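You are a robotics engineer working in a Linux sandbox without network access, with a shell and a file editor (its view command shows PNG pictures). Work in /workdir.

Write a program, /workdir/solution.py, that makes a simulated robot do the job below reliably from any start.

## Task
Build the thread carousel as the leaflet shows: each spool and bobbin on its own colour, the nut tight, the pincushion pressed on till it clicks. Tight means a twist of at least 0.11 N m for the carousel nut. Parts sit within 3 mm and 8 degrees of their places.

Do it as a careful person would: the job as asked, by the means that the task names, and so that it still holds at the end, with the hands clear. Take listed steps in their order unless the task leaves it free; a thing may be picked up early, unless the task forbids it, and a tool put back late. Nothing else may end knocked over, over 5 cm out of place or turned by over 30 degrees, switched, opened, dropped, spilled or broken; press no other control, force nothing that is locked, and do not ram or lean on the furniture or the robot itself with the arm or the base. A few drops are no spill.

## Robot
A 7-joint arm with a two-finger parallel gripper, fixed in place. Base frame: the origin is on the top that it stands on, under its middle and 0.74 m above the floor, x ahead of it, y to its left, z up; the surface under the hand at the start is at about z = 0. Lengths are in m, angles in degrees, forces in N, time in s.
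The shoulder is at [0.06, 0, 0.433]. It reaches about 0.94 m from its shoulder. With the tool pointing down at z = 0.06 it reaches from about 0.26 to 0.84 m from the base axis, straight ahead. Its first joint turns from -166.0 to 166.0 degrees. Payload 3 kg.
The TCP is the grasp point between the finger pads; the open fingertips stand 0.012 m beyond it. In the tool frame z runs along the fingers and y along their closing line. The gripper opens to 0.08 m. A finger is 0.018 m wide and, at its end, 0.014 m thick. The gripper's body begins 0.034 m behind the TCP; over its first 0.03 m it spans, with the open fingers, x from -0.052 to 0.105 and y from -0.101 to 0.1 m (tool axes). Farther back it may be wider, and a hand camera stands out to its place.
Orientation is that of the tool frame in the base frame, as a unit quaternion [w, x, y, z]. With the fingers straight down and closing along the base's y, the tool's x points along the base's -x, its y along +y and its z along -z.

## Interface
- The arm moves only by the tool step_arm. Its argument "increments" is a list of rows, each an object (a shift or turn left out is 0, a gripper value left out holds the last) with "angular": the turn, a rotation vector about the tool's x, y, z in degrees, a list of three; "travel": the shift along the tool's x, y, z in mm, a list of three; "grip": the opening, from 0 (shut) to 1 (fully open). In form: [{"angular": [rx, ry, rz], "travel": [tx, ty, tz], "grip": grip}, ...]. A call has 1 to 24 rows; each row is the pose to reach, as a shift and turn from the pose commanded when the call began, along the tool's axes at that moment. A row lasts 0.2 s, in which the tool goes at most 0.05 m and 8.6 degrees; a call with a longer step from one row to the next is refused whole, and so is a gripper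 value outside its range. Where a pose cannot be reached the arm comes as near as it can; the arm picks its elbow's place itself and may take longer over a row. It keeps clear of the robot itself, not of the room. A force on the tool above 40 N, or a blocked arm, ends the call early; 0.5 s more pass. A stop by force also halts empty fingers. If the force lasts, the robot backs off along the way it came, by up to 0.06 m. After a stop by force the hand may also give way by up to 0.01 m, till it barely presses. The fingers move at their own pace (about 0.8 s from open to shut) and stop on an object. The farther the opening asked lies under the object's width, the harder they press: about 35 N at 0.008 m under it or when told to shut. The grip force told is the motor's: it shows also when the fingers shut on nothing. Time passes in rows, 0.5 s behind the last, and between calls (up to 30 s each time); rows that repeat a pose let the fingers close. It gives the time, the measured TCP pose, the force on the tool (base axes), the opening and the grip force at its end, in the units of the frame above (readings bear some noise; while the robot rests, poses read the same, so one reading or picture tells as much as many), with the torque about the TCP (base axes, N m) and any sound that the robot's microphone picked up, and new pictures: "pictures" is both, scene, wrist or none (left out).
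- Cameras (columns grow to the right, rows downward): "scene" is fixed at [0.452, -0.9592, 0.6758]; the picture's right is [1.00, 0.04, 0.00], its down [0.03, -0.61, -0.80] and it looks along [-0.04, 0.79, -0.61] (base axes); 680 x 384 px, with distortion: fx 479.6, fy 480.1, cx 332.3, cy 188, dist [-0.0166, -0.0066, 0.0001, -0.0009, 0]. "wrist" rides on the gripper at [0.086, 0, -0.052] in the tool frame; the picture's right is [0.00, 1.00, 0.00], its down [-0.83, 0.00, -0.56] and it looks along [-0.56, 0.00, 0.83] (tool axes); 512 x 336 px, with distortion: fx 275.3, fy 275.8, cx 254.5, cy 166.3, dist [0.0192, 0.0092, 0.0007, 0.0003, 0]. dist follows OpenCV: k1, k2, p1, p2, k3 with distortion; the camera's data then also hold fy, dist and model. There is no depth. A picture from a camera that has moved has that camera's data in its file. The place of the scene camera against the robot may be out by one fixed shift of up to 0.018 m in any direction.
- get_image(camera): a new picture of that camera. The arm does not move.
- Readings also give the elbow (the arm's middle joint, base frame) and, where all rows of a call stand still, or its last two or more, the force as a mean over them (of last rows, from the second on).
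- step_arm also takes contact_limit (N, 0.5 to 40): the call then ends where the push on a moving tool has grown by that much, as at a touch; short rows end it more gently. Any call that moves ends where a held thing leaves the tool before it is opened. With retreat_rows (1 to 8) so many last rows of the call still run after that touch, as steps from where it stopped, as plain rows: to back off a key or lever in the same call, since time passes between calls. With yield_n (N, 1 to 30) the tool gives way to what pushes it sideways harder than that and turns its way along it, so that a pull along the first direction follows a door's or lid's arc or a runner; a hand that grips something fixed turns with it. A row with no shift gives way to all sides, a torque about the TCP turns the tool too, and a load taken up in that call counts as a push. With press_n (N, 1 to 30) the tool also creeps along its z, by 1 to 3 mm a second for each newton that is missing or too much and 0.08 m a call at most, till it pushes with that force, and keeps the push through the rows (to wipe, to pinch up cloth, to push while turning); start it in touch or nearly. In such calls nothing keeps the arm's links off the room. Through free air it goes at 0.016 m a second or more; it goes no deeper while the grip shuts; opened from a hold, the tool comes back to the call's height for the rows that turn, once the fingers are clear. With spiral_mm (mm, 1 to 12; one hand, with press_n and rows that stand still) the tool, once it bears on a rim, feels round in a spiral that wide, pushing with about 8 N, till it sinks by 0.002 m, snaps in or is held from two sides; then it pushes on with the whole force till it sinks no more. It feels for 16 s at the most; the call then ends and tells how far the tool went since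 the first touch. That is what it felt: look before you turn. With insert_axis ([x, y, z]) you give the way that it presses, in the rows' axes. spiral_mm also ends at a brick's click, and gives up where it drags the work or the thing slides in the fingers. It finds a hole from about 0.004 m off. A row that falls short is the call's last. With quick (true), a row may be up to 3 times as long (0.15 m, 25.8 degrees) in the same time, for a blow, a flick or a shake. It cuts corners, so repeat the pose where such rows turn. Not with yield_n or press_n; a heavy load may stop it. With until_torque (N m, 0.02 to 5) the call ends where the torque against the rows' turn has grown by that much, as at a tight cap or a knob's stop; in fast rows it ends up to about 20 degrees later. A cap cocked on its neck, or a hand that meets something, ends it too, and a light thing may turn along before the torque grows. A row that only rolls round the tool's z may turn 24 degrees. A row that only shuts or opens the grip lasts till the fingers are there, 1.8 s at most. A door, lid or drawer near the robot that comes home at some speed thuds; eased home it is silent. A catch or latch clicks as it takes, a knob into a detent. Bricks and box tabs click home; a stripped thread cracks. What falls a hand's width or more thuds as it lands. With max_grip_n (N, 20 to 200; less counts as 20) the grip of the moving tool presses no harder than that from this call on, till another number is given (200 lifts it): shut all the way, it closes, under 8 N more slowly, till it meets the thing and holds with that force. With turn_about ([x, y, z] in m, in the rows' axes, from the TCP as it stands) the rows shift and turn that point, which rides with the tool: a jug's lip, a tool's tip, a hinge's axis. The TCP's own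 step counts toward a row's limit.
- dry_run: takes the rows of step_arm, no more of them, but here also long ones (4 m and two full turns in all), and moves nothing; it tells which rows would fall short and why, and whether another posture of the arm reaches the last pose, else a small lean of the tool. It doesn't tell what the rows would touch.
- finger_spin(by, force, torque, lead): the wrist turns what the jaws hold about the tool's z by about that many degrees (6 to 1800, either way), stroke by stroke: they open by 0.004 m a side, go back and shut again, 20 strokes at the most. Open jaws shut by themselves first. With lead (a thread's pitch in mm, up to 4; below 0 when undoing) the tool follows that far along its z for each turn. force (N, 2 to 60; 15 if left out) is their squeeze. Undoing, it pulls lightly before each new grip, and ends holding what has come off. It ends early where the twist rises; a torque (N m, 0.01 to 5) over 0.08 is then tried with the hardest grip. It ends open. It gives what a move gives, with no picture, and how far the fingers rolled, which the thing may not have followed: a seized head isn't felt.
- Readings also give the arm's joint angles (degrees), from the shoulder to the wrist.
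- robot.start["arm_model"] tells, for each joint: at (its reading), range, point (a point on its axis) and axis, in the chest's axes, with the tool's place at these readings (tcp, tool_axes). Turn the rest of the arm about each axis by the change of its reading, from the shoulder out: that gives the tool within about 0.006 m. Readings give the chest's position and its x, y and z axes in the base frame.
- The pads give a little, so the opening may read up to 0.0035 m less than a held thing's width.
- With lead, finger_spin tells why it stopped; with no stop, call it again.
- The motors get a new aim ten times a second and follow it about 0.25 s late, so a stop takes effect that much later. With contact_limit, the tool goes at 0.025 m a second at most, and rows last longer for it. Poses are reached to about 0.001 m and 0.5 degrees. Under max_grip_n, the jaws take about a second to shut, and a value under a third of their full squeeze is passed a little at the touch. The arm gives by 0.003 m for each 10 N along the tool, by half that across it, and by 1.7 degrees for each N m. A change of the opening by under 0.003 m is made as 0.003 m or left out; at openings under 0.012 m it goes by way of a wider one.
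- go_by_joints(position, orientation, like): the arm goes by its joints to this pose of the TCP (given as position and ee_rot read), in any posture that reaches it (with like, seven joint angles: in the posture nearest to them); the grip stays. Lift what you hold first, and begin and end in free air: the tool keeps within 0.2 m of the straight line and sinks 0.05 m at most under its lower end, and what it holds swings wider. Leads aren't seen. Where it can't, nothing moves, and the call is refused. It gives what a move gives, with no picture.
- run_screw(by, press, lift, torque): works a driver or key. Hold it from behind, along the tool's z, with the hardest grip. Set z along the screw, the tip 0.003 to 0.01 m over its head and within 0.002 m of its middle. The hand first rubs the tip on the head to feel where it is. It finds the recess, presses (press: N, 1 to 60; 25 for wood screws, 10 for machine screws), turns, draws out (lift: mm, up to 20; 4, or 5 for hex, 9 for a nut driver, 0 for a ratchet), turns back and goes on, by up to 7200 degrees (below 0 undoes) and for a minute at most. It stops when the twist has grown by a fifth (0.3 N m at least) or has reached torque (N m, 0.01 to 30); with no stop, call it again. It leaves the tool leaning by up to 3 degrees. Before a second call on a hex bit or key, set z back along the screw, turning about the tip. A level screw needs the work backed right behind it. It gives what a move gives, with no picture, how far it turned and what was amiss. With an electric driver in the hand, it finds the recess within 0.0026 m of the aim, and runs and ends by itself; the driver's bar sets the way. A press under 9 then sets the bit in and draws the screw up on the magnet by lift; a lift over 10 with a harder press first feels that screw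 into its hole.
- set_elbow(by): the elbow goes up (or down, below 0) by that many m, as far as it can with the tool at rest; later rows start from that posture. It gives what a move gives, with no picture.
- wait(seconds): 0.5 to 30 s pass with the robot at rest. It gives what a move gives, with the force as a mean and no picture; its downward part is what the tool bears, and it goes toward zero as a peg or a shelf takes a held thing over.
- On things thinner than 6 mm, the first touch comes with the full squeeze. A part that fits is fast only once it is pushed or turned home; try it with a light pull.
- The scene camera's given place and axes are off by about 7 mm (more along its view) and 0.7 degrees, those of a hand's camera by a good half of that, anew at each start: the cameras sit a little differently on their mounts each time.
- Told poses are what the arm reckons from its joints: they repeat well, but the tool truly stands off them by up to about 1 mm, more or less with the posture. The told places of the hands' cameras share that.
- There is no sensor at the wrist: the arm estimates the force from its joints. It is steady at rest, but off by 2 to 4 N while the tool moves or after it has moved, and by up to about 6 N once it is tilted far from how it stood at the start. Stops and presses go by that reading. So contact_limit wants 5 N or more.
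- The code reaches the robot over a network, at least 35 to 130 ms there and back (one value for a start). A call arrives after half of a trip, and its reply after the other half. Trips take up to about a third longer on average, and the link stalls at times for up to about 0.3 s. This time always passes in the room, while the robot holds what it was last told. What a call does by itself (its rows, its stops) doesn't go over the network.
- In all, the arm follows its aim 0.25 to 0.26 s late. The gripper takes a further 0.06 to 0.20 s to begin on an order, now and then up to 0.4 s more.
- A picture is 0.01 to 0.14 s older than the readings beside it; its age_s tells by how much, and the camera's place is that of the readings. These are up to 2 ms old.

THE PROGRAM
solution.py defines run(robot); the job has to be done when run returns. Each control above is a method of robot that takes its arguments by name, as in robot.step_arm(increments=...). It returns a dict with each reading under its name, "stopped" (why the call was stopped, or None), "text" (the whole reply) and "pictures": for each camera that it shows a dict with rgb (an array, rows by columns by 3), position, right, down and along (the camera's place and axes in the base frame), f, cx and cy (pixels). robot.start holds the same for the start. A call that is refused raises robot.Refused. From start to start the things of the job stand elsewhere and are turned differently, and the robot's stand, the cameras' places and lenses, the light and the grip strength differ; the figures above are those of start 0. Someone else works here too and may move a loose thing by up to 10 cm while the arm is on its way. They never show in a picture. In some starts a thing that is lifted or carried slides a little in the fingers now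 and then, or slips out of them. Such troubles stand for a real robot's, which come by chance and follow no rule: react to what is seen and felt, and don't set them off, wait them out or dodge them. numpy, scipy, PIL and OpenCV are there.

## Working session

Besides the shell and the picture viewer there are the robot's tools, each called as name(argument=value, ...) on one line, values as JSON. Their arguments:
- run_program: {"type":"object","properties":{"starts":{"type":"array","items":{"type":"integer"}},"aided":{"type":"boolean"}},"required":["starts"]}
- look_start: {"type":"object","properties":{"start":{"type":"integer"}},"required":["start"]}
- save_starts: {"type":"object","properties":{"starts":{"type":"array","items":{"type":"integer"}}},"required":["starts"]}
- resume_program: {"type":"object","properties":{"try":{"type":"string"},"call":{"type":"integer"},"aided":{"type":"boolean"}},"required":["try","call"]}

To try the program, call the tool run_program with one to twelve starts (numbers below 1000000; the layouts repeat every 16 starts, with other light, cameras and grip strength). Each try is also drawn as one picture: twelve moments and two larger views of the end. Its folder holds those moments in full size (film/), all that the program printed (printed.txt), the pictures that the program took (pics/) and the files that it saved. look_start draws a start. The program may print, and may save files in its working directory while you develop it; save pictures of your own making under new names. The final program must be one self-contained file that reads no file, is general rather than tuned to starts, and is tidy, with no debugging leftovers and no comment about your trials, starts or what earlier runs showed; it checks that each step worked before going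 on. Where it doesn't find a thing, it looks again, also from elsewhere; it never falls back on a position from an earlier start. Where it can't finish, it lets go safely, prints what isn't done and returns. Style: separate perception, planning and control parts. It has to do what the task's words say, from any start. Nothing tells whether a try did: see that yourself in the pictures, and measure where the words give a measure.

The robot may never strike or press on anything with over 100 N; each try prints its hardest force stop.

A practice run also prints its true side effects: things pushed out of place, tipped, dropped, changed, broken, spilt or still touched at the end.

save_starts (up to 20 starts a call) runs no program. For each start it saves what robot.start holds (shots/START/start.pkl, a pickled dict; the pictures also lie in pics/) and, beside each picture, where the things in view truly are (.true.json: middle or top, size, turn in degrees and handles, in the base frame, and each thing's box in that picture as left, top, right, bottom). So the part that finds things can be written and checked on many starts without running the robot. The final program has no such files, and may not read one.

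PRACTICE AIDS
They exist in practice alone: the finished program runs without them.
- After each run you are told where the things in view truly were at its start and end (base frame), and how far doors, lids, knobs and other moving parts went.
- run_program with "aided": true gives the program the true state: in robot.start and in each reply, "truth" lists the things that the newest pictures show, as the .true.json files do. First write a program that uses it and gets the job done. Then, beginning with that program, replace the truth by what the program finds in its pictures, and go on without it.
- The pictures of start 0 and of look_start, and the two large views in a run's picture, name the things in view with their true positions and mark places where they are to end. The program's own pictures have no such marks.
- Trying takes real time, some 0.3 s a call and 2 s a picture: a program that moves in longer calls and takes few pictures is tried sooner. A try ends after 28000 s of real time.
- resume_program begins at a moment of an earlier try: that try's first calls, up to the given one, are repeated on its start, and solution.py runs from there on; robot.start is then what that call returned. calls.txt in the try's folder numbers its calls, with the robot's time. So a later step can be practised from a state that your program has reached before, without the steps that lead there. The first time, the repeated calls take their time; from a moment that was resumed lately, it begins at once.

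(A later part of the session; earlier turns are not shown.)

```bash
cd /workdir; cat src/35_find.py src/40_kin.py
```

```text
# =============================================================================
# Perception: finding parts by their colours
# =============================================================================

# Hue and its half width in degrees, then the ranges of saturation and of brightness.
PAINTS = {
    "red": (0, 8, 0.30, 1, 0, 2), "orange": (21, 5, 0.33, 1, 0, 2), "yellow": (51, 8, 0.29, 1, 0, 2),
    "green": (128, 20, 0.16, 1, 0, 2), "blue": (-133, 12, 0.18, 1, 0, 2),
    "purple": (-80, 20, 0.13, 1, 0, 2), "wood": (44, 17, 0.07, 0.22, 0.3, 2),
    "brass": (44, 8, 0.16, 0.31, 0.2, 2), "teal": (182, 18, 0.055, 0.15, 0, 0.6),
    "brown": (19, 9, 0.11, 0.33, 0, 0.6), "white": (30, 60, 0, 0.055, 0.45, 2),
}
LEADING_PAINT = {"foot": "teal", "ring": "brass", "tier": "wood", "dish": "white", "nut": "brown",
                 "pincushion": "red"}


def leading_paint(name):
    return LEADING_PAINT.get(name.split()[-1], name.split()[0])


def hues(view):
    """Hue, saturation and brightness of each pixel, with the camera's tint taken out."""
    if "hues" not in view.cache:
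        r, g, b = np.moveaxis(view.smooth / view.camera.white, 2, 0)
        u, v = r - (g + b) / 2, 0.866 * (g - b)
        view.cache["hues"] = (np.degrees(np.arctan2(v, u)), np.hypot(u, v) / (r + g + b + 0.06),
                              np.maximum(np.maximum(r, g), b))
    return view.cache["hues"]


def busyness(view):
    """0 on plain surfaces and straight edges, 1 where edges run several ways, as on a small part."""
    if "busy" not in view.cache:
        light = np.log(view.smooth.mean(2) + 0.15)
        dx, dy = (cv2.Sobel(light, cv2.CV_32F, *order, scale=1 / 8) for order in ((1, 0), (0, 1)))
        blur = 0.005 * view.f[0] / max(view.pose.p[2], 0.1)
        a, b, c = (cv2.GaussianBlur(m, (0, 0), blur) for m in (dx * dx, dx * dy, dy * dy))
        weaker = np.sqrt(np.maximum((a + c) / 2 - np.hypot((a - c) / 2, b), 0))
        view.cache["busy"] = np.clip((weaker - 0.005) / 0.008, 0, 1)
    return view.cache["busy"]


def likeness(view, paint):
    """1 where a pixel has this paint, -1 where it has not, 0 where it is too dark to tell."""
    if paint not in PAINTS:
        return np.zeros(view.open.shape, np.float32)
    if paint not in view.cache:
        hue, saturation, value = hues(view)
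        middle, half, weak, strong, dark, bright = PAINTS[paint]
        off_hue = (np.abs(wrap(hue - middle)) - half) / (0.4 * half + 2)
        if paint == "white":
            off_hue = np.minimum(off_hue, (saturation - 0.015) / 0.01)
        off = np.max([off_hue, (weak - saturation) / (0.4 * weak + 0.01), (saturation - strong) / 0.06,
                      (dark - value) / 0.15, (value - bright) / 0.15], axis=0)
        share = np.clip(1 - off, 0, 1)
        if paint == "white":
            share *= busyness(view)
        if paint in ("brass", "wood"):
            glare = np.clip((view.smooth[..., :2].min(2) - 0.9) / 0.05, 0, 1) * busyness(view)
            share = np.maximum(share, 0.8 * glare)
        view.cache[paint] = ((2 * share - 1) * np.clip((value - 0.05) / 0.1, 0, 1)).astype(np.float32)
    return view.cache[paint]


def unexplained(view, world, *without):
    """1 for the pixels that show neither the leaflet, the robot nor a part already placed."""
    mask = view.open.copy()
    view.fill(mask, world.leaflet.world(corners(LEAFLET)), 0)
    for box in ROBOT_BODY:
        view.fill(mask, corners(box), 0)
    for shape, pose in world.others(*without):
        for body in shape.bodies:
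            view.fill(mask, pose.world(body.points), 0)
    return cv2.erode(mask, np.ones((3, 3), np.uint8)).astype(np.float32)


def paint_scores(shape, p, R, views, masks, others=()):
    """For many poses, the area whose colours agree less the area that does not, and the area seen."""
    skin = shape.skin
    points = p[:, None] + skin.points @ R.transpose(0, 2, 1)
    agreeing, seen = np.zeros((2, len(p)))
    for view, mask in zip(views, masks):
        toward = np.einsum("hi,hij->hj", unit(view.pose.p - p), R)
        areas = np.maximum(toward @ skin.areas.T, 0) * min(1.0, 0.35 / norm(view.pose.p - p[0]))
        at = np.clip(np.rint(view.project(points)).astype(int), 0, view.size - 1)
        at = at[..., 1] * view.size[0] + at[..., 0]
        areas *= mask.ravel()[at] * unhidden(view, points.reshape(-1, 3), in_front(
            view, shape, Pose(p[0]), others)).reshape(at.shape)
        for paint in set(skin.materials) & set(PAINTS):
            own = skin.materials == paint
            agreeing += (areas[:, own] * likeness(view, paint).ravel()[at[:, own]]).sum(1)
            seen += areas[:, own].sum(1)
    return agreeing / shape.reach ** 2, seen / shape.reach ** 2


def edge_score(shape, pose, views, others):
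    """The share of the model's outline that lies on edges in the pictures."""
    found = total = 0.0
    for view in views:
        edge = outline(shape, pose, view, in_front(view, shape, pose, others))
        if len(edge.points) >= 8:
            offsets, strengths = find_edges(view, edge, 1.5)
            found += edge.weights @ (np.exp(-(offsets / 1.2) ** 2) * np.minimum(strengths / 0.04, 1))
            total += edge.weights.sum()
    return found / (total + 10)


def attitudes(shape):
    """The ways in which a part may lie, and how unusual each is."""
    if shape.pegs:
        return np.array([turn(UP, a) for a in range(0, 360, 15)]), np.zeros(24)
    tilts = [(0, 1, 0.0), (18, 6, 0.06), (38, 10, 0.08), (64, 12, 0.12), (90, 24, 0.03)]
    if shape.radius > 0.04:
        tilts = tilts[:1]
    elif shape is SHAPES["nut"]:
        tilts += [(134, 12, 0.03)]
    found = [(turn(level(a), tilt), oddness) for tilt, count, oddness in tilts
             for a in np.arange(count) * 360 / count if not (shape.reversible and tilt == 90 and a >= 180)]
    return np.array([R for R, _ in found]), np.array([oddness for _, oddness in found])


def resting_height(world, shape, p, R):
    """How high the middle of the part lies when it touches the ground, for many poses."""
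    rim = shape.points[::4] @ R.transpose(0, 2, 1)
    return (world.ground(p[:, None] + rim) - rim[..., 2]).max(1)


def settled(world, shape, pose):
    """The pose squarely standing or lying on the ground that is near this one, if any is."""
    tilt = angle_between(pose.axis, UP)
    if 25 < tilt < 70 or 110 < tilt < 160:
        return None
    axis = unit(pose.axis * [1, 1, 0]) if 70 <= tilt <= 110 else UP * np.sign(pose.axis[2])
    R = swing(pose.axis, axis) @ pose.R
    rise = -(shape.points @ R[2]).min()
    grounds = world.ground(pose.p + circle((0, 0), 0.003, 0.0, 6))
    return Pose(np.array([*pose.p[:2], rise + grounds[np.abs(grounds + rise - pose.p[2]).argmin()]]), R)


def leaning(world, shape, pose):
    """The pose of a standing part that has tipped off an edge of the mat or the rack, if it would."""
    R = np.array([turn(axis, angle) for axis in world.mat.R.T[:2] for angle in range(-42, 43, 2)])
    R = R @ swing(pose.axis, UP) @ pose.R
    heights = resting_height(world, shape, np.tile(pose.p, (len(R), 1)), R)
    best = heights.argmin()
    return Pose(np.array([*pose.p[:2], heights[best]]), R[best]) if R[best, 2, 2] < 0.9999 else None


@dataclass
class Sighting:
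    """A pose with the shares of its colours and edges that agree, and how much of it was seen."""
    pose: Pose
    paint: float = 0.0
    edges: float = 0.0
    seen: float = 0.0
    square: bool = False

    @property
    def merit(self):
        return (self.paint + 3 * self.edges + 0.2 * self.square) * self.seen / (self.seen + 0.3)

    @property
    def sure(self):
        return self.paint > 0.0 and self.paint + 2 * self.edges > 1.3 and self.seen > 0.4


def best_of(sightings):
    return max(sightings, key=lambda sighting: sighting.merit, default=None)


class Finder:
    """Looks for one part in some views, among the other parts of the world."""

    def __init__(self, world, name, views, aloft=False):
        """A part that is aloft, in the hand or on the carousel, may show in front of the others."""
        self.world, self.name, self.shape = world, name, SHAPES[name]
        self.views, self.others = views, world.screens(name)
        self.masks = [view.open if aloft else unexplained(view, world, name) for view in views]

    def best_views(self, pose, count=5):
        """The views that show most of the part from nearest, with their masks."""
        points = pose.world(self.shape.skin.points[::5])
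        worth = [(view.shows(view.project(points)) & (view.pose.local(points)[:, 2] > 0.03)).mean() ** 2
                 / norm(view.pose.p - pose.p) for view in self.views]
        chosen = [k for k in np.argsort(worth)[::-1][:count] if worth[k] > 0.1]
        return [self.views[k] for k in chosen], [self.masks[k] for k in chosen]

    def judge(self, pose, square=False):
        views, masks = self.best_views(pose)
        agreeing, seen = paint_scores(self.shape, pose.p[None], pose.R[None], views, masks, self.others)
        return Sighting(pose, agreeing[0] / (seen[0] + 1e-6),
                        edge_score(self.shape, pose, views, self.others), seen[0], square)

    def fitted(self, pose, slack, frame=np.eye(3), rough=3 * MM):
        """Fits the edges, which may at first be off by about rough."""
        views, _ = self.best_views(pose)
        if not views:
            return pose
        first = max(2.0, rough * views[0].f[0] / norm(views[0].pose.p - pose.p))
        spreads = np.geomspace(first, 1.2, 6 + int(first / 3))
        return fit(self.shape, pose, views, self.others, spreads, slack, frame=frame)

    def refine(self, guess):
        """Fits the part freely and as squarely at rest, and takes what suits the pictures better."""
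        free = self.fitted(guess, (5, 5, 5, 20, 20, 20))
        found = [self.judge(free)]
        for pose in (settled(self.world, self.shape, guess), settled(self.world, self.shape, free)):
            if pose and not any(norm(pose.p - s.pose.p) < 1.5 * MM and s.square for s in found):
                pose = self.fitted(pose, (5, 5, 0.15, 0.02, 0.02, 20))
                rest = resting_height(self.world, self.shape, pose.p[None], pose.R[None])[0]
                found.append(self.judge(pose, square=abs(rest - pose.p[2]) < 2 * MM))
        tipped = free.axis[2] > 0.7 and leaning(self.world, self.shape, free)
        if tipped:
            found.append(self.judge(self.fitted(tipped, (5, 5, 2, 5, 5, 20))))
        best = best_of(found)
        if self.shape.reversible and best.pose.axis[2] < 0:
            best.pose = best.pose @ Pose(np.zeros(3), turn([1, 0, 0], 180))
        return best

    def places(self, middle, half_sizes, count):
        """Points of a rectangle round the pose middle where the part's leading paint gathers."""
        cell, height = 0.004, min(self.shape.height / 2, 0.008) + MAT[5]
        x, y = np.meshgrid(*(np.arange(-half, half, cell) for half in half_sizes))
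        grid = middle.world(np.dstack([x, y, 0 * x]))
        grid[..., 2] = height
        blur = 0.45 * self.shape.radius / cell
        votes, seen = np.zeros((2, *x.shape), np.float32)
        for view, mask in zip(self.views, self.masks):
            paint = np.maximum(likeness(view, leading_paint(self.name)), 0)
            votes += on_plane(view, paint * mask, grid)
            seen += on_plane(view, mask, grid)
        votes = cv2.GaussianBlur(votes, (0, 0), blur) / (cv2.GaussianBlur(seen, (0, 0), blur) + 0.5)
        peaks = (votes >= cv2.dilate(votes, np.ones((5, 5)))) & (votes > max(0.03, 0.3 * votes.max()))
        return grid[peaks][np.argsort(-votes[peaks])[:count]]

    def guesses(self, place, count):
        """The poses near a place whose colours agree best, in unlike attitudes."""
        views, masks = self.best_views(Pose(place), 4)
        axes, oddness = attitudes(self.shape)
        p = np.tile(place, (len(axes), 1))
        ring = np.vstack([np.zeros(3), circle((0, 0), 1.0, 0.0, 7)])
        R = np.repeat(axes, len(ring), axis=0)
        for step in np.geomspace(0.004 + 0.4 * self.shape.radius, 0.0015, 5 + int(self.shape.radius / 0.02)):
            tried = (p[:, None] + step * ring).reshape(-1, 3)
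            tried[:, 2] = resting_height(self.world, self.shape, tried, R)
            scores = paint_scores(self.shape, tried, R, views, masks)[0].reshape(len(axes), -1)
            p = tried.reshape(len(axes), -1, 3)[np.arange(len(axes)), scores.argmax(1)]
        scores = scores.max(1) - oddness * np.abs(scores).max()
        chosen = []
        for k in np.argsort(-scores):
            if scores[k] > 0 and all(angle_between(axes[k, :, 2], pose.axis) > 24 for pose in chosen):
                chosen.append(Pose(p[k], axes[k]))
        return chosen[:count]

    def improve(self, sighting):
        """Where the edges agree poorly, starts afresh from other attitudes on the same spot."""
        if sighting is None or sighting.edges > 0.72 or sighting.paint < -0.2:
            return sighting
        pose = sighting.pose
        if self.shape.radius > 0.04:
            sole = Pose(self.shape.height / 2 * UP)
            stand = (pose @ sole.inverse()).p
            starts = [Pose(stand, R @ swing(pose.axis, UP) @ pose.R) @ sole for R in [np.eye(3)] + [
                turn(level(a), tilt) for tilt in (3, 6.5) for a in range(0, 360, 45)]]
        else:
            R = attitudes(self.shape)[0]
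            heights = resting_height(self.world, self.shape, np.tile(pose.p, (len(R), 1)), R)
            starts = [Pose(np.array([*pose.p[:2], (z + pose.p[2]) / 2]), axes) for z, axes in zip(heights, R)]
        views, _ = self.best_views(pose, 3)
        spread = max(2.0, 2 * MM * views[0].f[0] / norm(views[0].pose.p - pose.p)) if views else 0
        tried = [fit(self.shape, start, views, self.others, (spread, spread, 2)) for start in starts if views]
        tried.sort(key=lambda p: -edge_score(self.shape, p, views, self.others))
        return best_of([sighting] + [self.refine(start) for start in tried[:3]])

    def search(self, middle, half_sizes):
        """The best sighting within a rectangle round the pose middle, or None."""
        guesses = [self.guesses(place, 3) for place in self.places(middle, half_sizes, 4)]
        firsts = [(self.refine(poses[0]), poses[1:]) for poses in guesses if poses]
        least = 0.7 * max((first.merit for first, _ in firsts), default=0)
        return self.improve(best_of([first for first, _ in firsts] + [
            self.refine(pose) for first, rest in firsts if first.merit >= least for pose in rest]))

# =============================================================================
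# Planning: the arm's joints
# =============================================================================

def cross(a, b):
    return a[..., [1, 2, 0]] * b[..., [2, 0, 1]] - a[..., [2, 0, 1]] * b[..., [1, 2, 0]]


class Kinematics:
    """Forward and inverse kinematics of many postures at once, angles in radians."""

    STIFFNESS = np.array([0.3, 0.05, 1.0, 0.05, 0.4, 0.1, 0.03])
    LIMIT_MARGIN = np.radians([8, 5, 8, 4, 8, 5, 8])

    def __init__(self, start):
        model = start["arm_model"]
        chest = Pose(np.array(start["chest position"]), np.array(start["chest axes"]).T)
        self.zero = np.radians(model["at"])
        self.low, self.high = np.radians(model["range"]).T + np.outer([1, -1], self.LIMIT_MARGIN)
        self.points = chest.world(model["point"])
        self.axes = unit(model["axis"]) @ chest.R.T
        self.tool = chest @ Pose(np.array(model["tcp"]), np.array(model["tool_axes"]).T)
        self.spin = np.array([np.cross(np.eye(3), axis) for axis in self.axes])

    def forward(self, q):
        """Joint points, joint axes, tool positions and tool axes for each row of q."""
        q = np.atleast_2d(q) - self.zero
        sin, cos = np.sin(q)[..., None, None], np.cos(q)[..., None, None]
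        turns = np.eye(3) + sin * self.spin + (1 - cos) * (self.spin @ self.spin)
        R, t = np.tile(np.eye(3), (len(q), 1, 1)), np.zeros((len(q), 3))
        points, axes = np.empty((2, len(q), 7, 3))
        for j in range(7):
            points[:, j], axes[:, j] = R @ self.points[j] + t, R @ self.axes[j]
            R = R @ turns[:, j]
            t = points[:, j] - R @ self.points[j]
        return points, axes, R @ self.tool.p + t, R @ self.tool.R

    def converge(self, q, p, R, liked=None, steps=30):
        """Moves postures q to the tool poses; with liked, the spare freedom leans to that posture."""
        q = np.array(q)
        give = 1 / self.STIFFNESS if liked is not None else np.ones(7)
        for step in range(steps + 1):
            points, axes, at, frame = self.forward(q)
            miss = np.hstack([p - at, 0.3 * Rotation.from_matrix(
                R @ frame.transpose(0, 2, 1)).as_rotvec()])
            size = np.linalg.norm(miss, axis=1)
            if step == steps or (liked is None and size.max() < 2e-4):
                break
            J = np.concatenate([cross(axes, at[:, None] - points), 0.3 * axes], 2).transpose(0, 2, 1)
            drift = np.zeros_like(q)
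            if liked is not None and step < steps - 6:
                tight = np.maximum(self.low + 0.3 - q, 0) - np.maximum(q - self.high + 0.3, 0)
                drift = 0.3 * (liked - q) + 1.0 * tight * give
                drift /= np.maximum(1, np.abs(drift).max(1, keepdims=True) / 0.3)
            free = (J * (give * np.where((q <= self.low) | (q >= self.high), 0.02, 1))[:, None])
            damping = (1e-4 + 0.1 * size ** 2)[:, None, None] * np.eye(6)
            pull = np.linalg.solve(free @ J.transpose(0, 2, 1) + damping,
                                   miss[..., None] - J @ drift[..., None])
            change = drift + (free.transpose(0, 2, 1) @ pull)[..., 0]
            change /= np.maximum(1, np.abs(change).max(1, keepdims=True) / 0.5)
            q = np.clip(q + change, self.low, self.high)
        return q, size < 1e-3

    def solve(self, poses):
        """An elbow-up posture for each pose and its cost, which is infinite where none exists."""
        p, R = np.array([t.p for t in poses]), np.array([t.R for t in poses])
        wrist = p - 0.2 * R[:, :, 2] - self.points[0]
        bearing = np.arctan2(wrist[:, 1], wrist[:, 0])
        roll = bearing - np.arctan2(-R[:, 0, 1], R[:, 1, 1])
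        middle = (self.low[6] + self.high[6]) / 2
        liked = np.tile(np.radians([0.0, 30, 0, 115, 0, 35, 0]), (len(poses), 1))
        liked[:, 0] = bearing
        liked[:, 6] = (roll - middle + np.pi) % (2 * np.pi) - np.pi + middle
        q, reached = self.converge(liked, p, R, liked)
        tight = np.maximum(self.low + 0.25 - q, 0) + np.maximum(q - self.high + 0.25, 0)
        stretched = np.maximum(np.radians(45) - q[:, 3], 0)
        cost = (0.5 * (q - liked) ** 2 @ self.STIFFNESS + 16 * (tight ** 2).sum(1)
                + 5 * stretched ** 2)
        return q, np.where(reached, cost, np.inf)

    def follow(self, q, poses):
        """The postures along a path of tool poses, or None where the arm cannot follow it."""
        postures = []
        for pose in poses:
            found, reached = self.converge(q[None], pose.p[None], pose.R[None], steps=12)
            if not reached[0]:
                return None
            q = found[0]
            postures.append(q)
        return np.array(postures)

    def links(self, q):
        """Balls (x, y, z, radius) that cover the forearm and the wrist in each posture."""
        points, axes, at, frame = self.forward(q)
        elbow, wrist, along, side = points[:, 3], points[:, 4], axes[:, 4], axes[:, 5]
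        balls = [(elbow, 0.09)] + [(wrist - back * along, 0.066) for back in (0.07, 0.14, 0.21, 0.28)]
        balls += [(wrist - back * along + offset * side, 0.05) for back in (0.07, 0.14) for offset in (-0.06, 0.06)]
        balls += [(wrist + offset * side, 0.062) for offset in (-0.06, 0, 0.06)]
        balls += [(at - back * frame[:, :, 2], 0.052) for back in (0.14, 0.18, 0.22, 0.26)]
        return np.stack([np.column_stack([c, np.full(len(c), r)]) for c, r in balls], 1)
```

```bash
cd /workdir; cat src/45_world.py
```

```text
# =============================================================================
# Planning: room for the hand
# =============================================================================

class World:
    """What is believed to stand where: the mat, the leaflet and the pose of each part."""

    def __init__(self):
        self.mat = None
        self.leaflet = None
        self.parts = {}
        self.built = []

    def ground(self, points):
        x, y, _ = np.moveaxis(self.mat.local(points), -1, 0)
        return np.max([box[5] * ((box[0] <= x) & (x <= box[1]) & (box[2] <= y) & (y <= box[3]))
                       for box in (RACK, MAT)], axis=0)

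    def seat(self, name):
        """Where the part belongs on the carousel, and how far the post or peg rises above that."""
        carrier, half = CARRIERS[name], SHAPES[name].height / 2
        shape, pose = SHAPES[carrier], self.parts[carrier]
        if carrier != "foot":
            return pose @ Pose(shape.pegs[name.split()[0]] + half * UP), shape.peg_length
        rise = SHAPES["nut"].height - KNOB_TOP if name == "pincushion" else shape.height - STACK[name]
        return pose @ Pose((STACK[name] + half - shape.height / 2) * UP), rise

    def put(self, name, pose):
        """Records a part's pose; whatever is built onto it goes along."""
        if name in self.built:
            change = pose @ self.parts[name].inverse()
            for rider in self.riders(name):
                self.parts[rider] = change @ self.parts[rider]
        self.parts[name] = pose

    def riders(self, name):
        return [n for n in self.built if n != name and name in (CARRIERS[n], "foot")]

    def loose(self):
        return [name for name in self.parts if name not in self.built]

    def is_on_carousel(self, name):
        return "foot" in self.built and norm((self.parts[name].p - self.parts["foot"].p)[:2]) < 0.07

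    def without(self, *names):
        world = copy(self)
        world.parts = {n: pose for n, pose in self.parts.items() if n not in names}
        world.built = [n for n in self.built if n not in names]
        return world

    def ahead(self, name):
        """The world as it will be when this part's turn has come."""
        world = self.without()
        for earlier in ORDER[1:ORDER.index(name)]:
            if earlier not in world.built:
                world.parts[earlier] = world.seat(earlier)[0]
                world.built.append(earlier)
        return world

    def others(self, *names):
        return [(SHAPES[n], pose) for n, pose in self.parts.items() if n not in names]

    def screens(self, *names):
        """Everything that may hide the named parts."""
        return self.others(*names) + [(MAT, self.mat), (RACK, self.mat), (LEAFLET, self.leaflet)]

    def floor(self):
        solids = Solids()
        solids.add_box(Pose(np.zeros(3)), np.array([-3, 3, -3, 3, -1, 0]), 0)
        solids.add_box(self.mat, MAT, 0)
        return solids

    def things(self, *without):
        solids = Solids()
        for box in [RACK, *RACK_PINS]:
            solids.add_box(self.mat, box, 0)
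        solids.add_box(self.mat, WALL, 20 * MM)
        solids.add_box(self.leaflet, LEAFLET, 6 * MM)
        for box in ROBOT_BODY:
            solids.add_box(Pose(np.zeros(3)), box, 2 * MM, robot=True)
        for shape, pose in self.others(*without):
            solids.add_part(shape, pose, 0.5 * MM)
        return solids

    def obstacles(self, *without):
        solids = self.things(*without)
        solids.rows += self.floor().rows
        return solids


class Solids:
    """Boxes and drums, each with the berth that it is to be given."""

    def __init__(self):
        self.rows = []
        self.table = None

    def add_box(self, pose, box, berth, robot=False):
        low, high = box[::2], box[1::2]
        self.rows.append((pose.world((low + high) / 2), pose.R, (high - low) / 2, False, berth, robot))

    def add_part(self, shape, pose, berth):
        for x, y, radius, low, high in shape.outer:
            half = np.array([radius, 1.0, (high - low) / 2])
            self.rows.append((pose.world([x, y, (low + high) / 2]), pose.R, half, True, berth, False))

    def distance(self, points, index):
        """From points (n, k, 3) to the solids index (n): the gaps (n, k) beyond the berth."""
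        if self.table is None:
            self.table = [np.array(column) for column in zip(*self.rows)]
        centre, R, half, is_drum, berth, _ = (column[index] for column in self.table)
        q = np.abs((points - centre[:, None]) @ R)
        q[is_drum, :, 0] = np.hypot(q[is_drum, :, 0], q[is_drum, :, 1])
        q -= half[:, None]
        outside = np.maximum(q, 0)
        return (np.sqrt(np.einsum("nki,nki->nk", outside, outside))
                + np.minimum(q.max(2), 0) - berth[:, None])

    def point_gaps(self, points):
        index = np.arange(len(self.rows))
        return self.distance(np.tile(points, (len(index), 1, 1)), index).min(0)

    def link_gap(self, balls):
        """The least gap for each posture, given as balls (postures, k, 4)."""
        index = np.array([i for i, row in enumerate(self.rows) if not row[5]])
        flat = balls.reshape(-1, 4)
        gaps = self.distance(np.tile(flat[:, :3], (len(index), 1, 1)), index) - flat[:, 3]
        return gaps.min(0).reshape(balls.shape[:2]).min(1)

    def gap(self, cells, poses, enough=0.012):
        """The least gap between a moving body and the solids, for each of its poses."""
        p, R = np.array([t.p for t in poses]), np.array([t.R for t in poses])
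        index = np.arange(len(self.rows))
        near = self.distance(np.tile(p, (len(index), 1, 1)), index) < cells.reach + enough
        solid, pose = np.nonzero(near)
        centres = p[:, None] + cells.centres @ R.transpose(0, 2, 1)
        rough = self.distance(centres[pose], solid) - cells.radii - cells.berths
        pair, cell = np.nonzero(rough < enough)
        least = np.full(len(poses), enough)
        np.minimum.at(least, pose[pair], rough[pair, cell] + 2 * cells.radii[cell])
        worth = rough[pair, cell] < least[pose[pair]]
        worth &= least[pose[pair]] > -0.004
        solid, pose, cell = solid[pair[worth]], pose[pair[worth]], cell[worth]
        if len(cell):
            points = p[pose][:, None] + cells.points[cell] @ R[pose].transpose(0, 2, 1)
            np.minimum.at(least, pose, self.distance(points, solid).min(1) - cells.berths[cell])
        return least


class Cells:
    """A moving body as small bunches of points, each bunch with a berth of its own."""

    LATTICE = np.array([[x, y, z] for x in range(4) for y in range(4) for z in range(4)
                        if {x, y, z} & {0, 3}]) / 3

    def __init__(self, bunches):
        self.points = np.array([points for points, _ in bunches])
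        self.berths = np.array([berth for _, berth in bunches])
        self.centres = self.points.mean(1)
        self.radii = np.linalg.norm(self.points - self.centres[:, None], axis=2).max(1)
        self.reach = (np.linalg.norm(self.centres, axis=1) + self.radii + self.berths).max()

    @classmethod
    def of_box(cls, box, size, berth, pose=Pose(np.zeros(3))):
        span = box[1::2] - box[::2]
        count = np.ceil(span / size).astype(int)
        return [(pose.world(box[::2] + (np.array(cell) + cls.LATTICE) * span / count), berth)
                for cell in np.ndindex(*count)]

    @classmethod
    def of_part(cls, shape, pose, berth):
        points = []
        for x, y, radius, low, high in shape.outer:
            rings = [(radius, z) for z in np.linspace(low, high, int((high - low) / 0.006) + 2)]
            rings += [(r, z) for r in np.arange(0.003, radius, 0.006) for z in (low, high)]
            points += [circle((x, y), r, z, int(r / 0.0008) + 6) for r, z in rings]
        bunches, pending = [], [pose.world(np.vstack(points))]
        while pending:
            group = pending.pop()
            if len(group) <= len(cls.LATTICE):
                bunches.append((np.resize(group, cls.LATTICE.shape), berth))
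            else:
                pending += np.array_split(group[group[:, np.ptp(group, axis=0).argmax()].argsort()], 2)
        return bunches


HAND_BUNCHES = (Cells.of_box(CAMERA_CASE, 0.02, 3 * MM, CAMERA)
                + [bunch for k, box in enumerate(HAND)
                   for bunch in Cells.of_box(box, 0.021 if k < 3 else 0.028, 3 * MM)])


@lru_cache(maxsize=32)
def hand_bunches(opening):
    return HAND_BUNCHES + [bunch for box in finger_boxes(opening) for bunch in Cells.of_box(box, 0.0145, 1 * MM)]


def hand_cells(opening, hold=None):
    """The hand with its fingers this far apart, and the part that it holds."""
    return Cells(hand_bunches(round(opening, 4)) + (Cells.of_part(hold.shape, hold.pose, 0.0) if hold else []))


def line(start, end, step=0.008, degrees=6.0):
    """Poses along the straight way from start to end, without the start."""
    spin = np.degrees(norm(rotation_vector(start.R.T @ end.R)))
    count = max(1, int(np.ceil(max(norm(end.p - start.p) / step, spin / degrees))))
    return [start.toward(end, (k + 1) / count) for k in range(count)]


class Router:
    """Finds ways through free air, as postures that the joints pass through in straight lines."""

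    BERTH = 0.015

    def __init__(self, kinematics, world):
        self.kinematics, self.world = kinematics, world

    def tool_poses(self, postures):
        _, _, at, frames = self.kinematics.forward(postures)
        return [Pose(p, R) for p, R in zip(at, frames)]

    def gaps(self, postures, cells, solids):
        return np.minimum(solids.gap(cells, self.tool_poses(postures), self.BERTH),
                          solids.link_gap(self.kinematics.links(postures)))

    def is_clear(self, a, b, cells, solids):
        """Near its ends a way may be as tight as the ends themselves."""
        count = int(np.abs(b - a) @ [0.7, 0.7, 0.4, 0.5, 0.25, 0.25, 0.12] / 0.025) + 3
        gaps = self.gaps(np.linspace(a, b, count), cells, solids)
        k = np.arange(count)
        asked = np.minimum(gaps[0] + 0.003 * k, gaps[-1] + 0.003 * k[::-1]) - 0.001
        return bool((gaps >= np.minimum(asked, self.BERTH - 1e-6)).all())

    def way_out(self, pose, posture, cells, solids):
        """The nearest pose with room all round that a straight move reaches, and its posture."""
        for direction in (UP, unit(UP - pose.axis), -pose.axis):
            poses = [pose.moved(far * direction) for far in np.arange(0, 0.18, 0.01)]
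            gaps = solids.gap(cells, poses, self.BERTH)
            free = np.argmax(gaps > self.BERTH - 1e-6)
            if free and gaps[:free].min() > min(gaps[0], 0.003) - 0.001:
                path = self.kinematics.follow(posture, line(pose, poses[free], 0.03))
                if path is not None:
                    return poses[free], path[-1]
        return pose, posture

    def raised(self, posture):
        """Postures above this one, with the hand drawn toward the middle of its reach."""
        pose = self.tool_poses(posture)[0]
        bearing, radius = level(heading(pose.p)), norm(pose.p[:2])
        found = []
        for lift, pull in ((0.05, 0), (0.11, 0), (0.18, 0), (0.06, 0.3), (0.14, 0.5), (0.24, 0.7)):
            goal = pose.moved(lift * UP + pull * (0.5 - radius) * bearing)
            path = self.kinematics.follow(posture, line(pose, goal, 0.06))
            if path is not None:
                found.append(path[-1])
        return found

    def route(self, start, goal, cells, solids):
        """The postures to pass after start, the last being goal; None if no way is found."""
        if self.is_clear(start, goal, cells, solids):
            return [goal]
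        nodes = [start, goal, *self.raised(start), *self.raised(goal)]
        for share in (0.0, 0.5, 1.0):
            between = start + share * (goal - start)
            nodes.append(np.array([between[0], -0.1, 0, 2.2, 0, 0.9, between[6]]))
        nodes = [q for q, gap in zip(nodes, self.gaps(np.array(nodes), cells, solids))
                 if gap > self.BERTH - 1e-6 or q is start or q is goal]
        length = np.array([[0.3 + norm((a - b) * [1, 1, 1, 1, 0.5, 0.5, 0.2]) for a in nodes]
                           for b in nodes])
        tested = set()
        while True:
            cost, before = dijkstra(np.where(np.isinf(length), 0, length), indices=0,
                                    return_predecessors=True)
            if np.isinf(cost[1]):
                return None
            order = [1]
            while order[0] != 0:
                order.insert(0, before[order[0]])
            for i, j in zip(order[:-1], order[1:]):
                if (i, j) not in tested and not self.is_clear(nodes[i], nodes[j], cells, solids):
                    length[i, j] = length[j, i] = np.inf
                    break
                tested.add((i, j))
            else:
                return [nodes[i] for i in order[1:]]

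    def hops(self, start, goal):
        """Splits a move till the tool stays near the straight line in each piece."""
        at = np.array([t.p for t in self.tool_poses(np.linspace(start, goal, 7))])
        if np.linalg.norm(at - np.linspace(at[0], at[-1], 7), axis=1).max() < 0.045:
            return [goal]
        middle = (start + goal) / 2
        return self.hops(start, middle) + self.hops(middle, goal)
```

```bash
cd /workdir; cat src/50_grasp.py src/60_ctrl.py
```

```text
# =============================================================================
# Planning: grasps, seats and places to set things down
# =============================================================================

@dataclass
class Grip:
    """How a kind of part is held, in mm and degrees."""
    width: float        # between the pads
    inset: float        # from the pads' edges to the point of the axis that they pinch
    heights: tuple      # of that point above the underside, the best first
    pitches: tuple      # the range of the hand's pitch in which the part can be put on
    rights_itself: float  # the tilt from which it falls back onto its underside


GRIPS = {
    "foot": Grip(9.8, 9, (127,), (-30, 45), 3),
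    "ring": Grip(29.8, 3, (5, 6.2), (-55, 90), 45),
    "large tier": Grip(25, 7, (51, 55), (-30, 45), 6),
    "small tier": Grip(25, 7, (28, 31), (-30, 45), 10),
    "spool": Grip(28, 7, (22, 30, 36), (-55, 90), 12),
    "bobbin": Grip(20.6, 4, (7, 9, 5), (-55, 90), 38),
    "dish": Grip(56, 4, (7, 9), (-55, 70), 40),
    "nut": Grip(30, 6, (13, 16, 10), (-2, 2), 20),
    "pincushion": Grip(50, 9, (24.5,), (-12, 12), 15),
}


def grip_of(name):
    return GRIPS.get(name) or GRIPS[name.split()[-1]]


@dataclass
class Hold:
    """A part between the fingers, with its pose in the tool frame."""
    name: str
    pose: Pose

    @classmethod
    def squared(cls, name, pose):
        """Closing fingers centre the part and turn its axis along their closing line or across it."""
        axis = pose.axis * ([0, 1, 0] if abs(pose.axis[1]) > 0.7 else [1, 0, 1])
        R = swing(pose.axis, axis) @ pose.R
        if SHAPES[name].reversible and axis @ [0.25, 0, -1] < 0:
            R = R * [1, -1, -1]
        return cls(name, Pose(pose.p * [1, 0, 1], R))

    @property
    def shape(self):
        return SHAPES[self.name]

    @property
    def by_ends(self):
        return bool(abs(self.pose.axis[1]) > 0.7)

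    @property
    def width(self):
        return self.shape.height if self.by_ends else grip_of(self.name).width * MM

    @property
    def girth(self):
        """What the open fingers have to pass."""
        return self.width if self.by_ends or self.shape.radius > 0.03 else 2 * self.shape.radius

    @property
    def pitch(self):
        """The hand's pitch when it holds the part upright."""
        return float(np.degrees(np.arctan2(self.pose.axis[0], -self.pose.axis[2])))

    @property
    def kind(self):
        """Equal for holds that differ too little to matter."""
        return self.by_ends, round(self.pitch / 3), *np.rint(self.pose.p / (0.7 * MM))


@dataclass
class Station:
    """A short straight errand: the tool goes from entry to pose, opens or shuts, and comes back."""
    pose: Pose
    back: np.ndarray
    hold: Hold
    opening: float
    cost: float
    posture: np.ndarray = None

    @property
    def entry(self):
        return self.pose.moved(self.back)


def pinches(name, part, rolls, skews):
    """Yields (tool pose, hold, cost) for pinching the part as it lies, askew by an angle in skews."""
    shape, grip = SHAPES[name], grip_of(name)
    bearing = turn(UP, heading(part.axis))
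    for pitch, roll in product((0, -10, 10, -20, 20, -28, 28, -36, 36, 45, 55, 65), rolls):
        leaning_tool = bearing @ tool_axes(0, pitch, roll)
        for R in YAWS @ leaning_tool:
            lean = np.degrees(np.arcsin(min(abs(part.axis @ R[:, 1]), 1)))
            skew = min(lean, 90 - lean) if shape.radius < 0.02 else lean
            if not skews[0] <= skew + abs(roll) / 2 < skews[1]:
                continue
            held = Hold.squared(name, Pose(np.zeros(3), R.T @ part.R))
            heights = [shape.height / 2 / MM] if held.by_ends else grip.heights
            cost = (skew / 12) ** 2 + (roll / 15) ** 2
            for inset, thin in ((grip.inset, 0.0), (2.8, 1.2))[:1 + bool(grip.inset > 3 and abs(part.axis[2]) < 0.95)]:
                # The pinch lies toward the corner of the pads that is lowest now, or will be later.
                for side in {round(np.clip(angle / 25, -1, 1), 1) for angle in (pitch, held.pitch)}:
                    pinch = np.array([(inset - 9) * side, 0, 12 - inset]) * MM
                    for rank, height in enumerate(heights):
                        at = pinch + (shape.height / 2 - height * MM) * held.pose.axis
                        yield Pose(part.p - R @ at, R), Hold(name, Pose(at, held.pose.R)), cost + thin + 0.3 * rank


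class Planner:
    """Chooses how to take a part and how to put it on its seat or on a free spot."""

    ROOMY = 0.008
    HOVER = 0.012
    BATCH = 150
    BLOCKS = np.vstack([corners(box) for box in HAND] + [CAMERA.world(corners(CAMERA_CASE))])
    SIGHT = np.outer(np.linspace(0.4, 1, 7), CAMERA.p)

    def __init__(self, kinematics):
        self.kinematics = kinematics
        self.refused = []
        self.site = None

    def rated(self, errands, touchable, things):
        """The errands within reach and clear, their costs grown by the arm's strain and by tight places."""
        postures, strains = self.kinematics.solve([e.entry for e in errands] + [e.pose for e in errands])
        costs = strains.reshape(2, -1).max(0) + [e.cost for e in errands]
        sights = np.vstack([e.pose.world(self.SIGHT) for e in errands])
        costs += 1.5 * (things.point_gaps(sights).reshape(len(errands), -1).min(1) < 0.006)
        room, found = np.full(len(errands), self.ROOMY), []
        for opening in {e.opening for e in errands}:
            cells = hand_cells(opening)
            live = np.nonzero((costs < 30) & [e.opening == opening for e in errands])[0]
            for solids, share in ((touchable, 0), (things, 0), (things, 1), (things, 0.35), (things, 0.7)):
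                if len(live):
                    poses = [errands[k].pose.moved(share * errands[k].back) for k in live]
                    gaps = solids.gap(cells, poses, self.ROOMY if solids is things else 0.001)
                    if solids is things:
                        room[live] = np.minimum(room[live], gaps)
                    live = live[gaps > 0]
            found += [replace(errands[k], posture=postures[k], cost=costs[k] + 2 * (1 - room[k] / self.ROOMY) ** 2)
                      for k in live]
        return found

    def feasible(self, world, name, errands):
        """Yields the errands that can be done, the cheapest about first."""
        errands = [e for e in errands if e.pose.world(self.BLOCKS)[:, 2].min() > 0.002 and not any(
            norm(e.pose.p - t.p) < 0.01 and norm(e.pose.R - t.R) < 0.35 for t in self.refused)]
        errands.sort(key=lambda errand: errand.cost)
        touchable, things, solids = world.floor(), world.things(name), world.obstacles(name)
        if name in world.parts:
            touchable.add_part(SHAPES[name], world.parts[name], 0.0)
        ready = []
        while errands:
            ready = sorted(ready + self.rated(errands[:self.BATCH], touchable, things), key=lambda s: s.cost)
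            errands = errands[self.BATCH:]
            while ready and (not errands or ready[0].cost < errands[0].cost + 0.3):
                station = ready.pop(0)
                path = self.kinematics.follow(station.posture, line(station.entry, station.pose, 0.03))
                if path is not None and solids.link_gap(self.kinematics.links(path)).min() > 0:
                    yield station

    def picks(self, world, name, price, rough=False):
        """Yields ways of taking the part. price gives the cost of a hold, or None if it is of no use."""
        part, prices, errands = world.parts[name], {}, []
        rolls, skews = ((0, -9, 9, -18, 18), (6, 32)) if rough else ((0,), (0, 6))
        for tool, hold, cost in pinches(name, part, rolls, skews):
            if hold.kind not in prices:
                prices[hold.kind] = price(hold)
            if prices[hold.kind] is None:
                continue
            cost += prices[hold.kind]
            rise = unit(UP - tool.R[2, 1] * tool.R[:, 1])
            lift = 0.025 + max(0.012, (part.p - tool.p) @ rise + hold.shape.extent(rise @ part.axis) + 0.006)
            backs = [(lift * rise, 0)] + [(-0.06 * tool.axis, 1)] * bool(0.5 < -rise @ tool.axis < 0.9)
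            for (back, slanted), (play, tight) in product(backs, ((0.013, 0), (0.007, 0.6), (0.021, 0.9))[:2 + rough]):
                opening = min(hold.girth + play, FULL_OPENING)
                errands.append(Station(tool, back, hold, opening, cost + slanted + tight))
        return self.feasible(world, name, errands)

    def seating(self, world, hold):
        """The best way of bringing the held part down its post or peg as far as the hand can go, or None."""
        seat, rise = world.seat(hold.name)
        opening = max(hold.width, min(hold.girth, hold.width + 0.002)) + 0.007
        tools = [seat @ Pose(np.zeros(3), R) @ hold.pose.inverse() for R in YAWS]
        drops = np.arange(0, max(rise - 0.005, 0.001), 0.002)
        least = 0.0
        if CARRIERS[hold.name] == "foot":
            post = Solids()
            post.add_part(SHAPES["foot"], world.parts["foot"], 0.5 * MM)
            gaps = post.gap(hand_cells(opening), [tools[0].moved(d * seat.axis) for d in drops], 0.002)
            if gaps[-1] < 0.001:
                return None
            least = drops[np.nonzero(np.append(0, gaps) < 0.001)[0][-1]]
        errands = [Station(tool.moved(drop * seat.axis), (rise + self.HOVER - drop) * seat.axis, hold, opening,
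                           250 * (drop - least))
                   for drop in (least, least + 0.002, least + 0.005) if drop <= drops[-1] + 1e-6 for tool in tools]
        return next(self.feasible(world.without(hold.name), hold.name, errands), None)

    def transfer(self, world, name, limit=6.0):
        """The best way of taking the part so that it can go straight onto its seat, or None."""
        low, high = grip_of(name).pitches
        best, seatings = None, {}
        for pick in self.picks(world, name, lambda hold: abs(hold.pitch) / 45
                               if not hold.by_ends and low - 1 < hold.pitch < high + 1 else None):
            if pick.cost >= limit - 0.3:
                break
            if pick.hold.kind not in seatings:
                seatings[pick.hold.kind] = self.seating(world, pick.hold)
            seating = seatings[pick.hold.kind]
            if seating and pick.cost + seating.cost < limit:
                best, limit = pick, pick.cost + seating.cost
        return best

    def landings(self, hold):
        """The hand's pitches for setting the part down, as (cost, pitch, height of the TCP), the best first."""
        rights_itself = grip_of(hold.name).rights_itself
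        pitches = np.append(np.arange(-28, 76, 4), np.clip(hold.pitch, -28, 72))
        ups = np.column_stack([np.sin(np.radians(pitches)), 0 * pitches, -np.cos(np.radians(pitches))])
        fingers = np.vstack([corners(box) for box in finger_boxes(hold.width + 0.008)])
        touches, *hand = (berth - (points @ ups.T).min(0) for points, berth in (
            (hold.pose.world(hold.shape.points[::4]), 0), (fingers, 1.2 * MM), (self.BLOCKS, 3.5 * MM)))
        falls = np.maximum(np.max(hand, axis=0) - touches, 0)
        tilts = np.degrees(np.arccos(np.clip(ups @ hold.pose.axis, -1, 1)))
        if hold.shape.reversible:
            tilts = np.minimum(tilts, 180 - tilts)
        costs = np.where(tilts <= rights_itself, 1.5 * tilts / rights_itself, np.inf)
        if hold.shape.radius < 0.03:
            costs = np.where(np.abs(tilts - 90) < 14, 6 + np.abs(tilts - 90) / 14 + np.abs(pitches) / 30, costs)
        if hold.name in ("nut", "pincushion"):
            costs = np.where(np.isinf(costs), 2 + tilts / 16 + np.abs(pitches) / 90, costs)
        costs = costs + 300 * falls + np.maximum(pitches - 45, 0) / 60
        return [(costs[k], pitches[k], touches[k] + falls[k]) for k in np.argsort(costs)
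                if costs[k] < np.inf and falls[k] < 0.006]

    def removal(self, world, name):
        """The best way of taking the part so that it can be set down elsewhere, or None."""
        def price(hold):
            return min((cost + abs(hold.pitch) / 90 for cost, _, _ in self.landings(hold)[:1]), default=None)

        neat = next(self.picks(world, name, price), None)
        if neat and neat.cost < 5:
            return neat
        rough = next(self.picks(world, name, price, rough=True), None)
        return min(filter(None, (neat, rough)), key=lambda station: station.cost, default=None)

    def can_take(self, world, name, limit=3.5):
        pick = next(self.picks(world, name, lambda hold: 0.0), None)
        return pick is not None and pick.cost < limit

    def blocker(self, world, name):
        """A loose neighbour that has to make way before the part can be taken, or None."""
        near = sorted((norm(world.parts[n].p - world.parts[name].p) - SHAPES[n].radius, n)
                      for n in world.loose() if n != name)
        names = [n for distance, n in near if distance < 0.13][:4]
        for count in range(1, len(names) + 1):
            if self.removal(world.without(*names[:count]), name):
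                return names[count - 1]
        return None

    def mat_points(self, world, edge):
        x, y = np.meshgrid(*(np.arange(MAT[k] + edge, MAT[k + 1] - edge, 0.01) for k in (0, 2)))
        return world.mat.world(np.column_stack([x.ravel(), y.ravel(), np.full(x.size, MAT[5])]))

    def choose_site(self, world):
        """Settles where on the mat the foot is to stand. Returns the parts that lie in the way there."""
        radius = SHAPES["foot"].radius
        points = self.mat_points(world, radius)
        names = [name for name in world.parts if name != "foot"]
        gaps = np.array([np.linalg.norm((points - world.parts[name].p)[:, :2], axis=1) - radius
                         - max(SHAPES[name].radius, SHAPES[name].height / 2) for name in names])
        efforts = np.array([10 if SHAPES[name].pegs else 1 for name in names])
        costs = (efforts @ (gaps < 0.012) + ((np.hypot(*points.T[:2]) - 0.5) / 0.12) ** 2
                 + (np.maximum(world.mat.local(points)[:, 1], 0) / 0.03) ** 2
                 + 100 * (world.things(*world.parts).point_gaps(points + 0.008 * UP) < radius + 0.008))
        self.site = points[costs.argmin()]
        return [name for name, gap in zip(names, gaps[:, costs.argmin()]) if gap < 0.012]

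    def spots(self, world, name):
        """Free level places on the mat, clear of the carousel to be, with their costs, the best first."""
        if name == "foot":
            return [(self.site, 0.0)]
        shape, things = SHAPES[name], world.things(name)
        points = self.mat_points(world, shape.radius + (0.004 if shape.radius > 0.03 else 0.015))
        room = np.min([things.point_gaps(points + z * UP) for z in (0.005, 0.03)], axis=0) - shape.radius
        site = world.parts["foot"].p if "foot" in world.built else self.site
        costs = ((np.maximum(0.05 - room, 0) / 0.025) ** 2 + ((np.hypot(*points.T[:2]) - 0.54) / 0.15) ** 2
                 + (np.maximum(0.19 - np.linalg.norm((points - site)[:, :2], axis=1), 0) / 0.03) ** 2
                 + (np.maximum(world.mat.local(points)[:, 1] - 0.05, 0) / 0.06) ** 2)
        chosen = []
        for k in np.argsort(costs):
            if len(chosen) < 10 and room[k] > 0.006 and all(norm(points[k] - p) > 0.035 for p, _ in chosen):
                chosen.append((points[k], costs[k]))
        return chosen

    def set_downs(self, world, hold):
        """Ways of setting the held part down where it can be taken again, the best first."""
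        world, found = world.without(hold.name), []
        back = (0.025 + min(hold.shape.height, 0.03)) * UP
        landings = self.landings(hold)
        for spot, spot_cost in self.spots(world, hold.name):
            if found and spot_cost + landings[0][0] > min(station.cost for station in found):
                break
            errands = [Station(Pose(spot + height * UP - R @ hold.pose.p * [1, 1, 0], R), back, hold,
                               hold.girth + 0.008, cost + spot_cost)
                       for cost, pitch, height in landings[:4] for R in YAWS @ tool_axes(0, pitch)]
            station = next(self.feasible(world, hold.name, errands), None)
            if station and "foot" in world.built:
                later = world.ahead(hold.name)
                later.parts[hold.name] = Pose(spot + hold.shape.height / 2 * UP)
                station.cost += 0 if self.can_take(later, hold.name) else 8
            found += filter(None, [station])
        return sorted(found, key=lambda station: station.cost)

# =============================================================================
# Control
# =============================================================================

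class Trouble(Exception):
    """A step did not go as planned; the caller may look again and retry."""


class Arm:
    """Moves the tool, keeping track of the pose that the robot was last told."""

    SHORT = "out of reach, approached as far as the arm can"

    def __init__(self, robot):
        self.robot = robot
        self.reading = robot.start
        self.told = self.pose
        self.heard = []

    @property
    def pose(self):
        w, x, y, z = self.reading["ee_rot"]
        return Pose(np.array(self.reading["position"]), Rotation.from_quat([x, y, z, w]).as_matrix())

    @property
    def posture(self):
        return np.radians(self.reading["joint angles"])

    @property
    def opening(self):
        return self.reading["opening"]

    @property
    def force(self):
        return np.array(self.reading.get("mean force") or self.reading["ft_force"])

    def note(self, reading, told=None):
        """Takes in a reply; after a stop the robot aims at about where it stands."""
        self.reading = reading
        arrived = told is not None and not reading["stopped"] and self.SHORT not in reading
        self.told = told if arrived else self.pose
        if reading.get("heard"):
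            self.heard.append(reading["heard"])
        return arrived

    def rows(self, poses):
        steps = [self.told.inverse() @ pose for pose in poses]
        return [{"travel": (step.p / MM).tolist(),
                 "angular": np.degrees(rotation_vector(step.R)).tolist()} for step in steps]

    def call(self, control, **arguments):
        try:
            return getattr(self.robot, control)(**arguments)
        except self.robot.Refused as refusal:
            raise Trouble(f"{control} was refused: {refusal}") from None

    def can_follow(self, poses):
        return not self.call("dry_run", increments=self.rows(poses)).get("would fall short")

    def follow(self, poses, opening=None, pictures="none", **options):
        """Runs one row for each pose. Returns whether the last one was reached without a stop."""
        for first in range(0, len(poses), 20):
            part = poses[first:first + 20]
            rows = self.rows(part)
            if opening is not None:
                rows[0]["grip"] = float(np.clip(opening / FULL_OPENING, 0, 1))
            shown = pictures if first + 20 >= len(poses) else "none"
            if not self.note(self.call("step_arm", increments=rows, pictures=shown, **options), part[-1]):
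                return False
        return True

    def move(self, pose, step=0.02, **options):
        """Goes straight to the pose, at most step in a row, and eases into it."""
        path = line(self.told, pose, step)
        before = path[-2] if len(path) > 1 else self.told
        return self.follow(path[:-1] + [before.toward(pose, 0.75), pose, pose], **options)

    def rest(self, rows=1, **options):
        return self.follow([self.told] * rows, **options)

    def set_opening(self, opening, **options):
        self.rest(2, opening=opening, **options)

    def spin(self, angle, torque, lead_mm):
        """Screws on what stands between the fingers. Returns whether the twist rose to the torque."""
        self.note(self.call("finger_spin", by=angle, force=15, torque=torque, lead=lead_mm))
        return "rose to the torque" in (self.reading["stopped"] or "")

    def go_by_joints(self, pose, posture):
        x, y, z, w = Rotation.from_matrix(pose.R).as_quat().tolist()
        reading = self.call("go_by_joints", position=pose.p.tolist(), orientation=[w, x, y, z],
                            like=np.degrees(posture).tolist())
        if not self.note(reading, pose):
            raise Trouble(f"the arm stopped on its way: {reading['stopped']}")
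```

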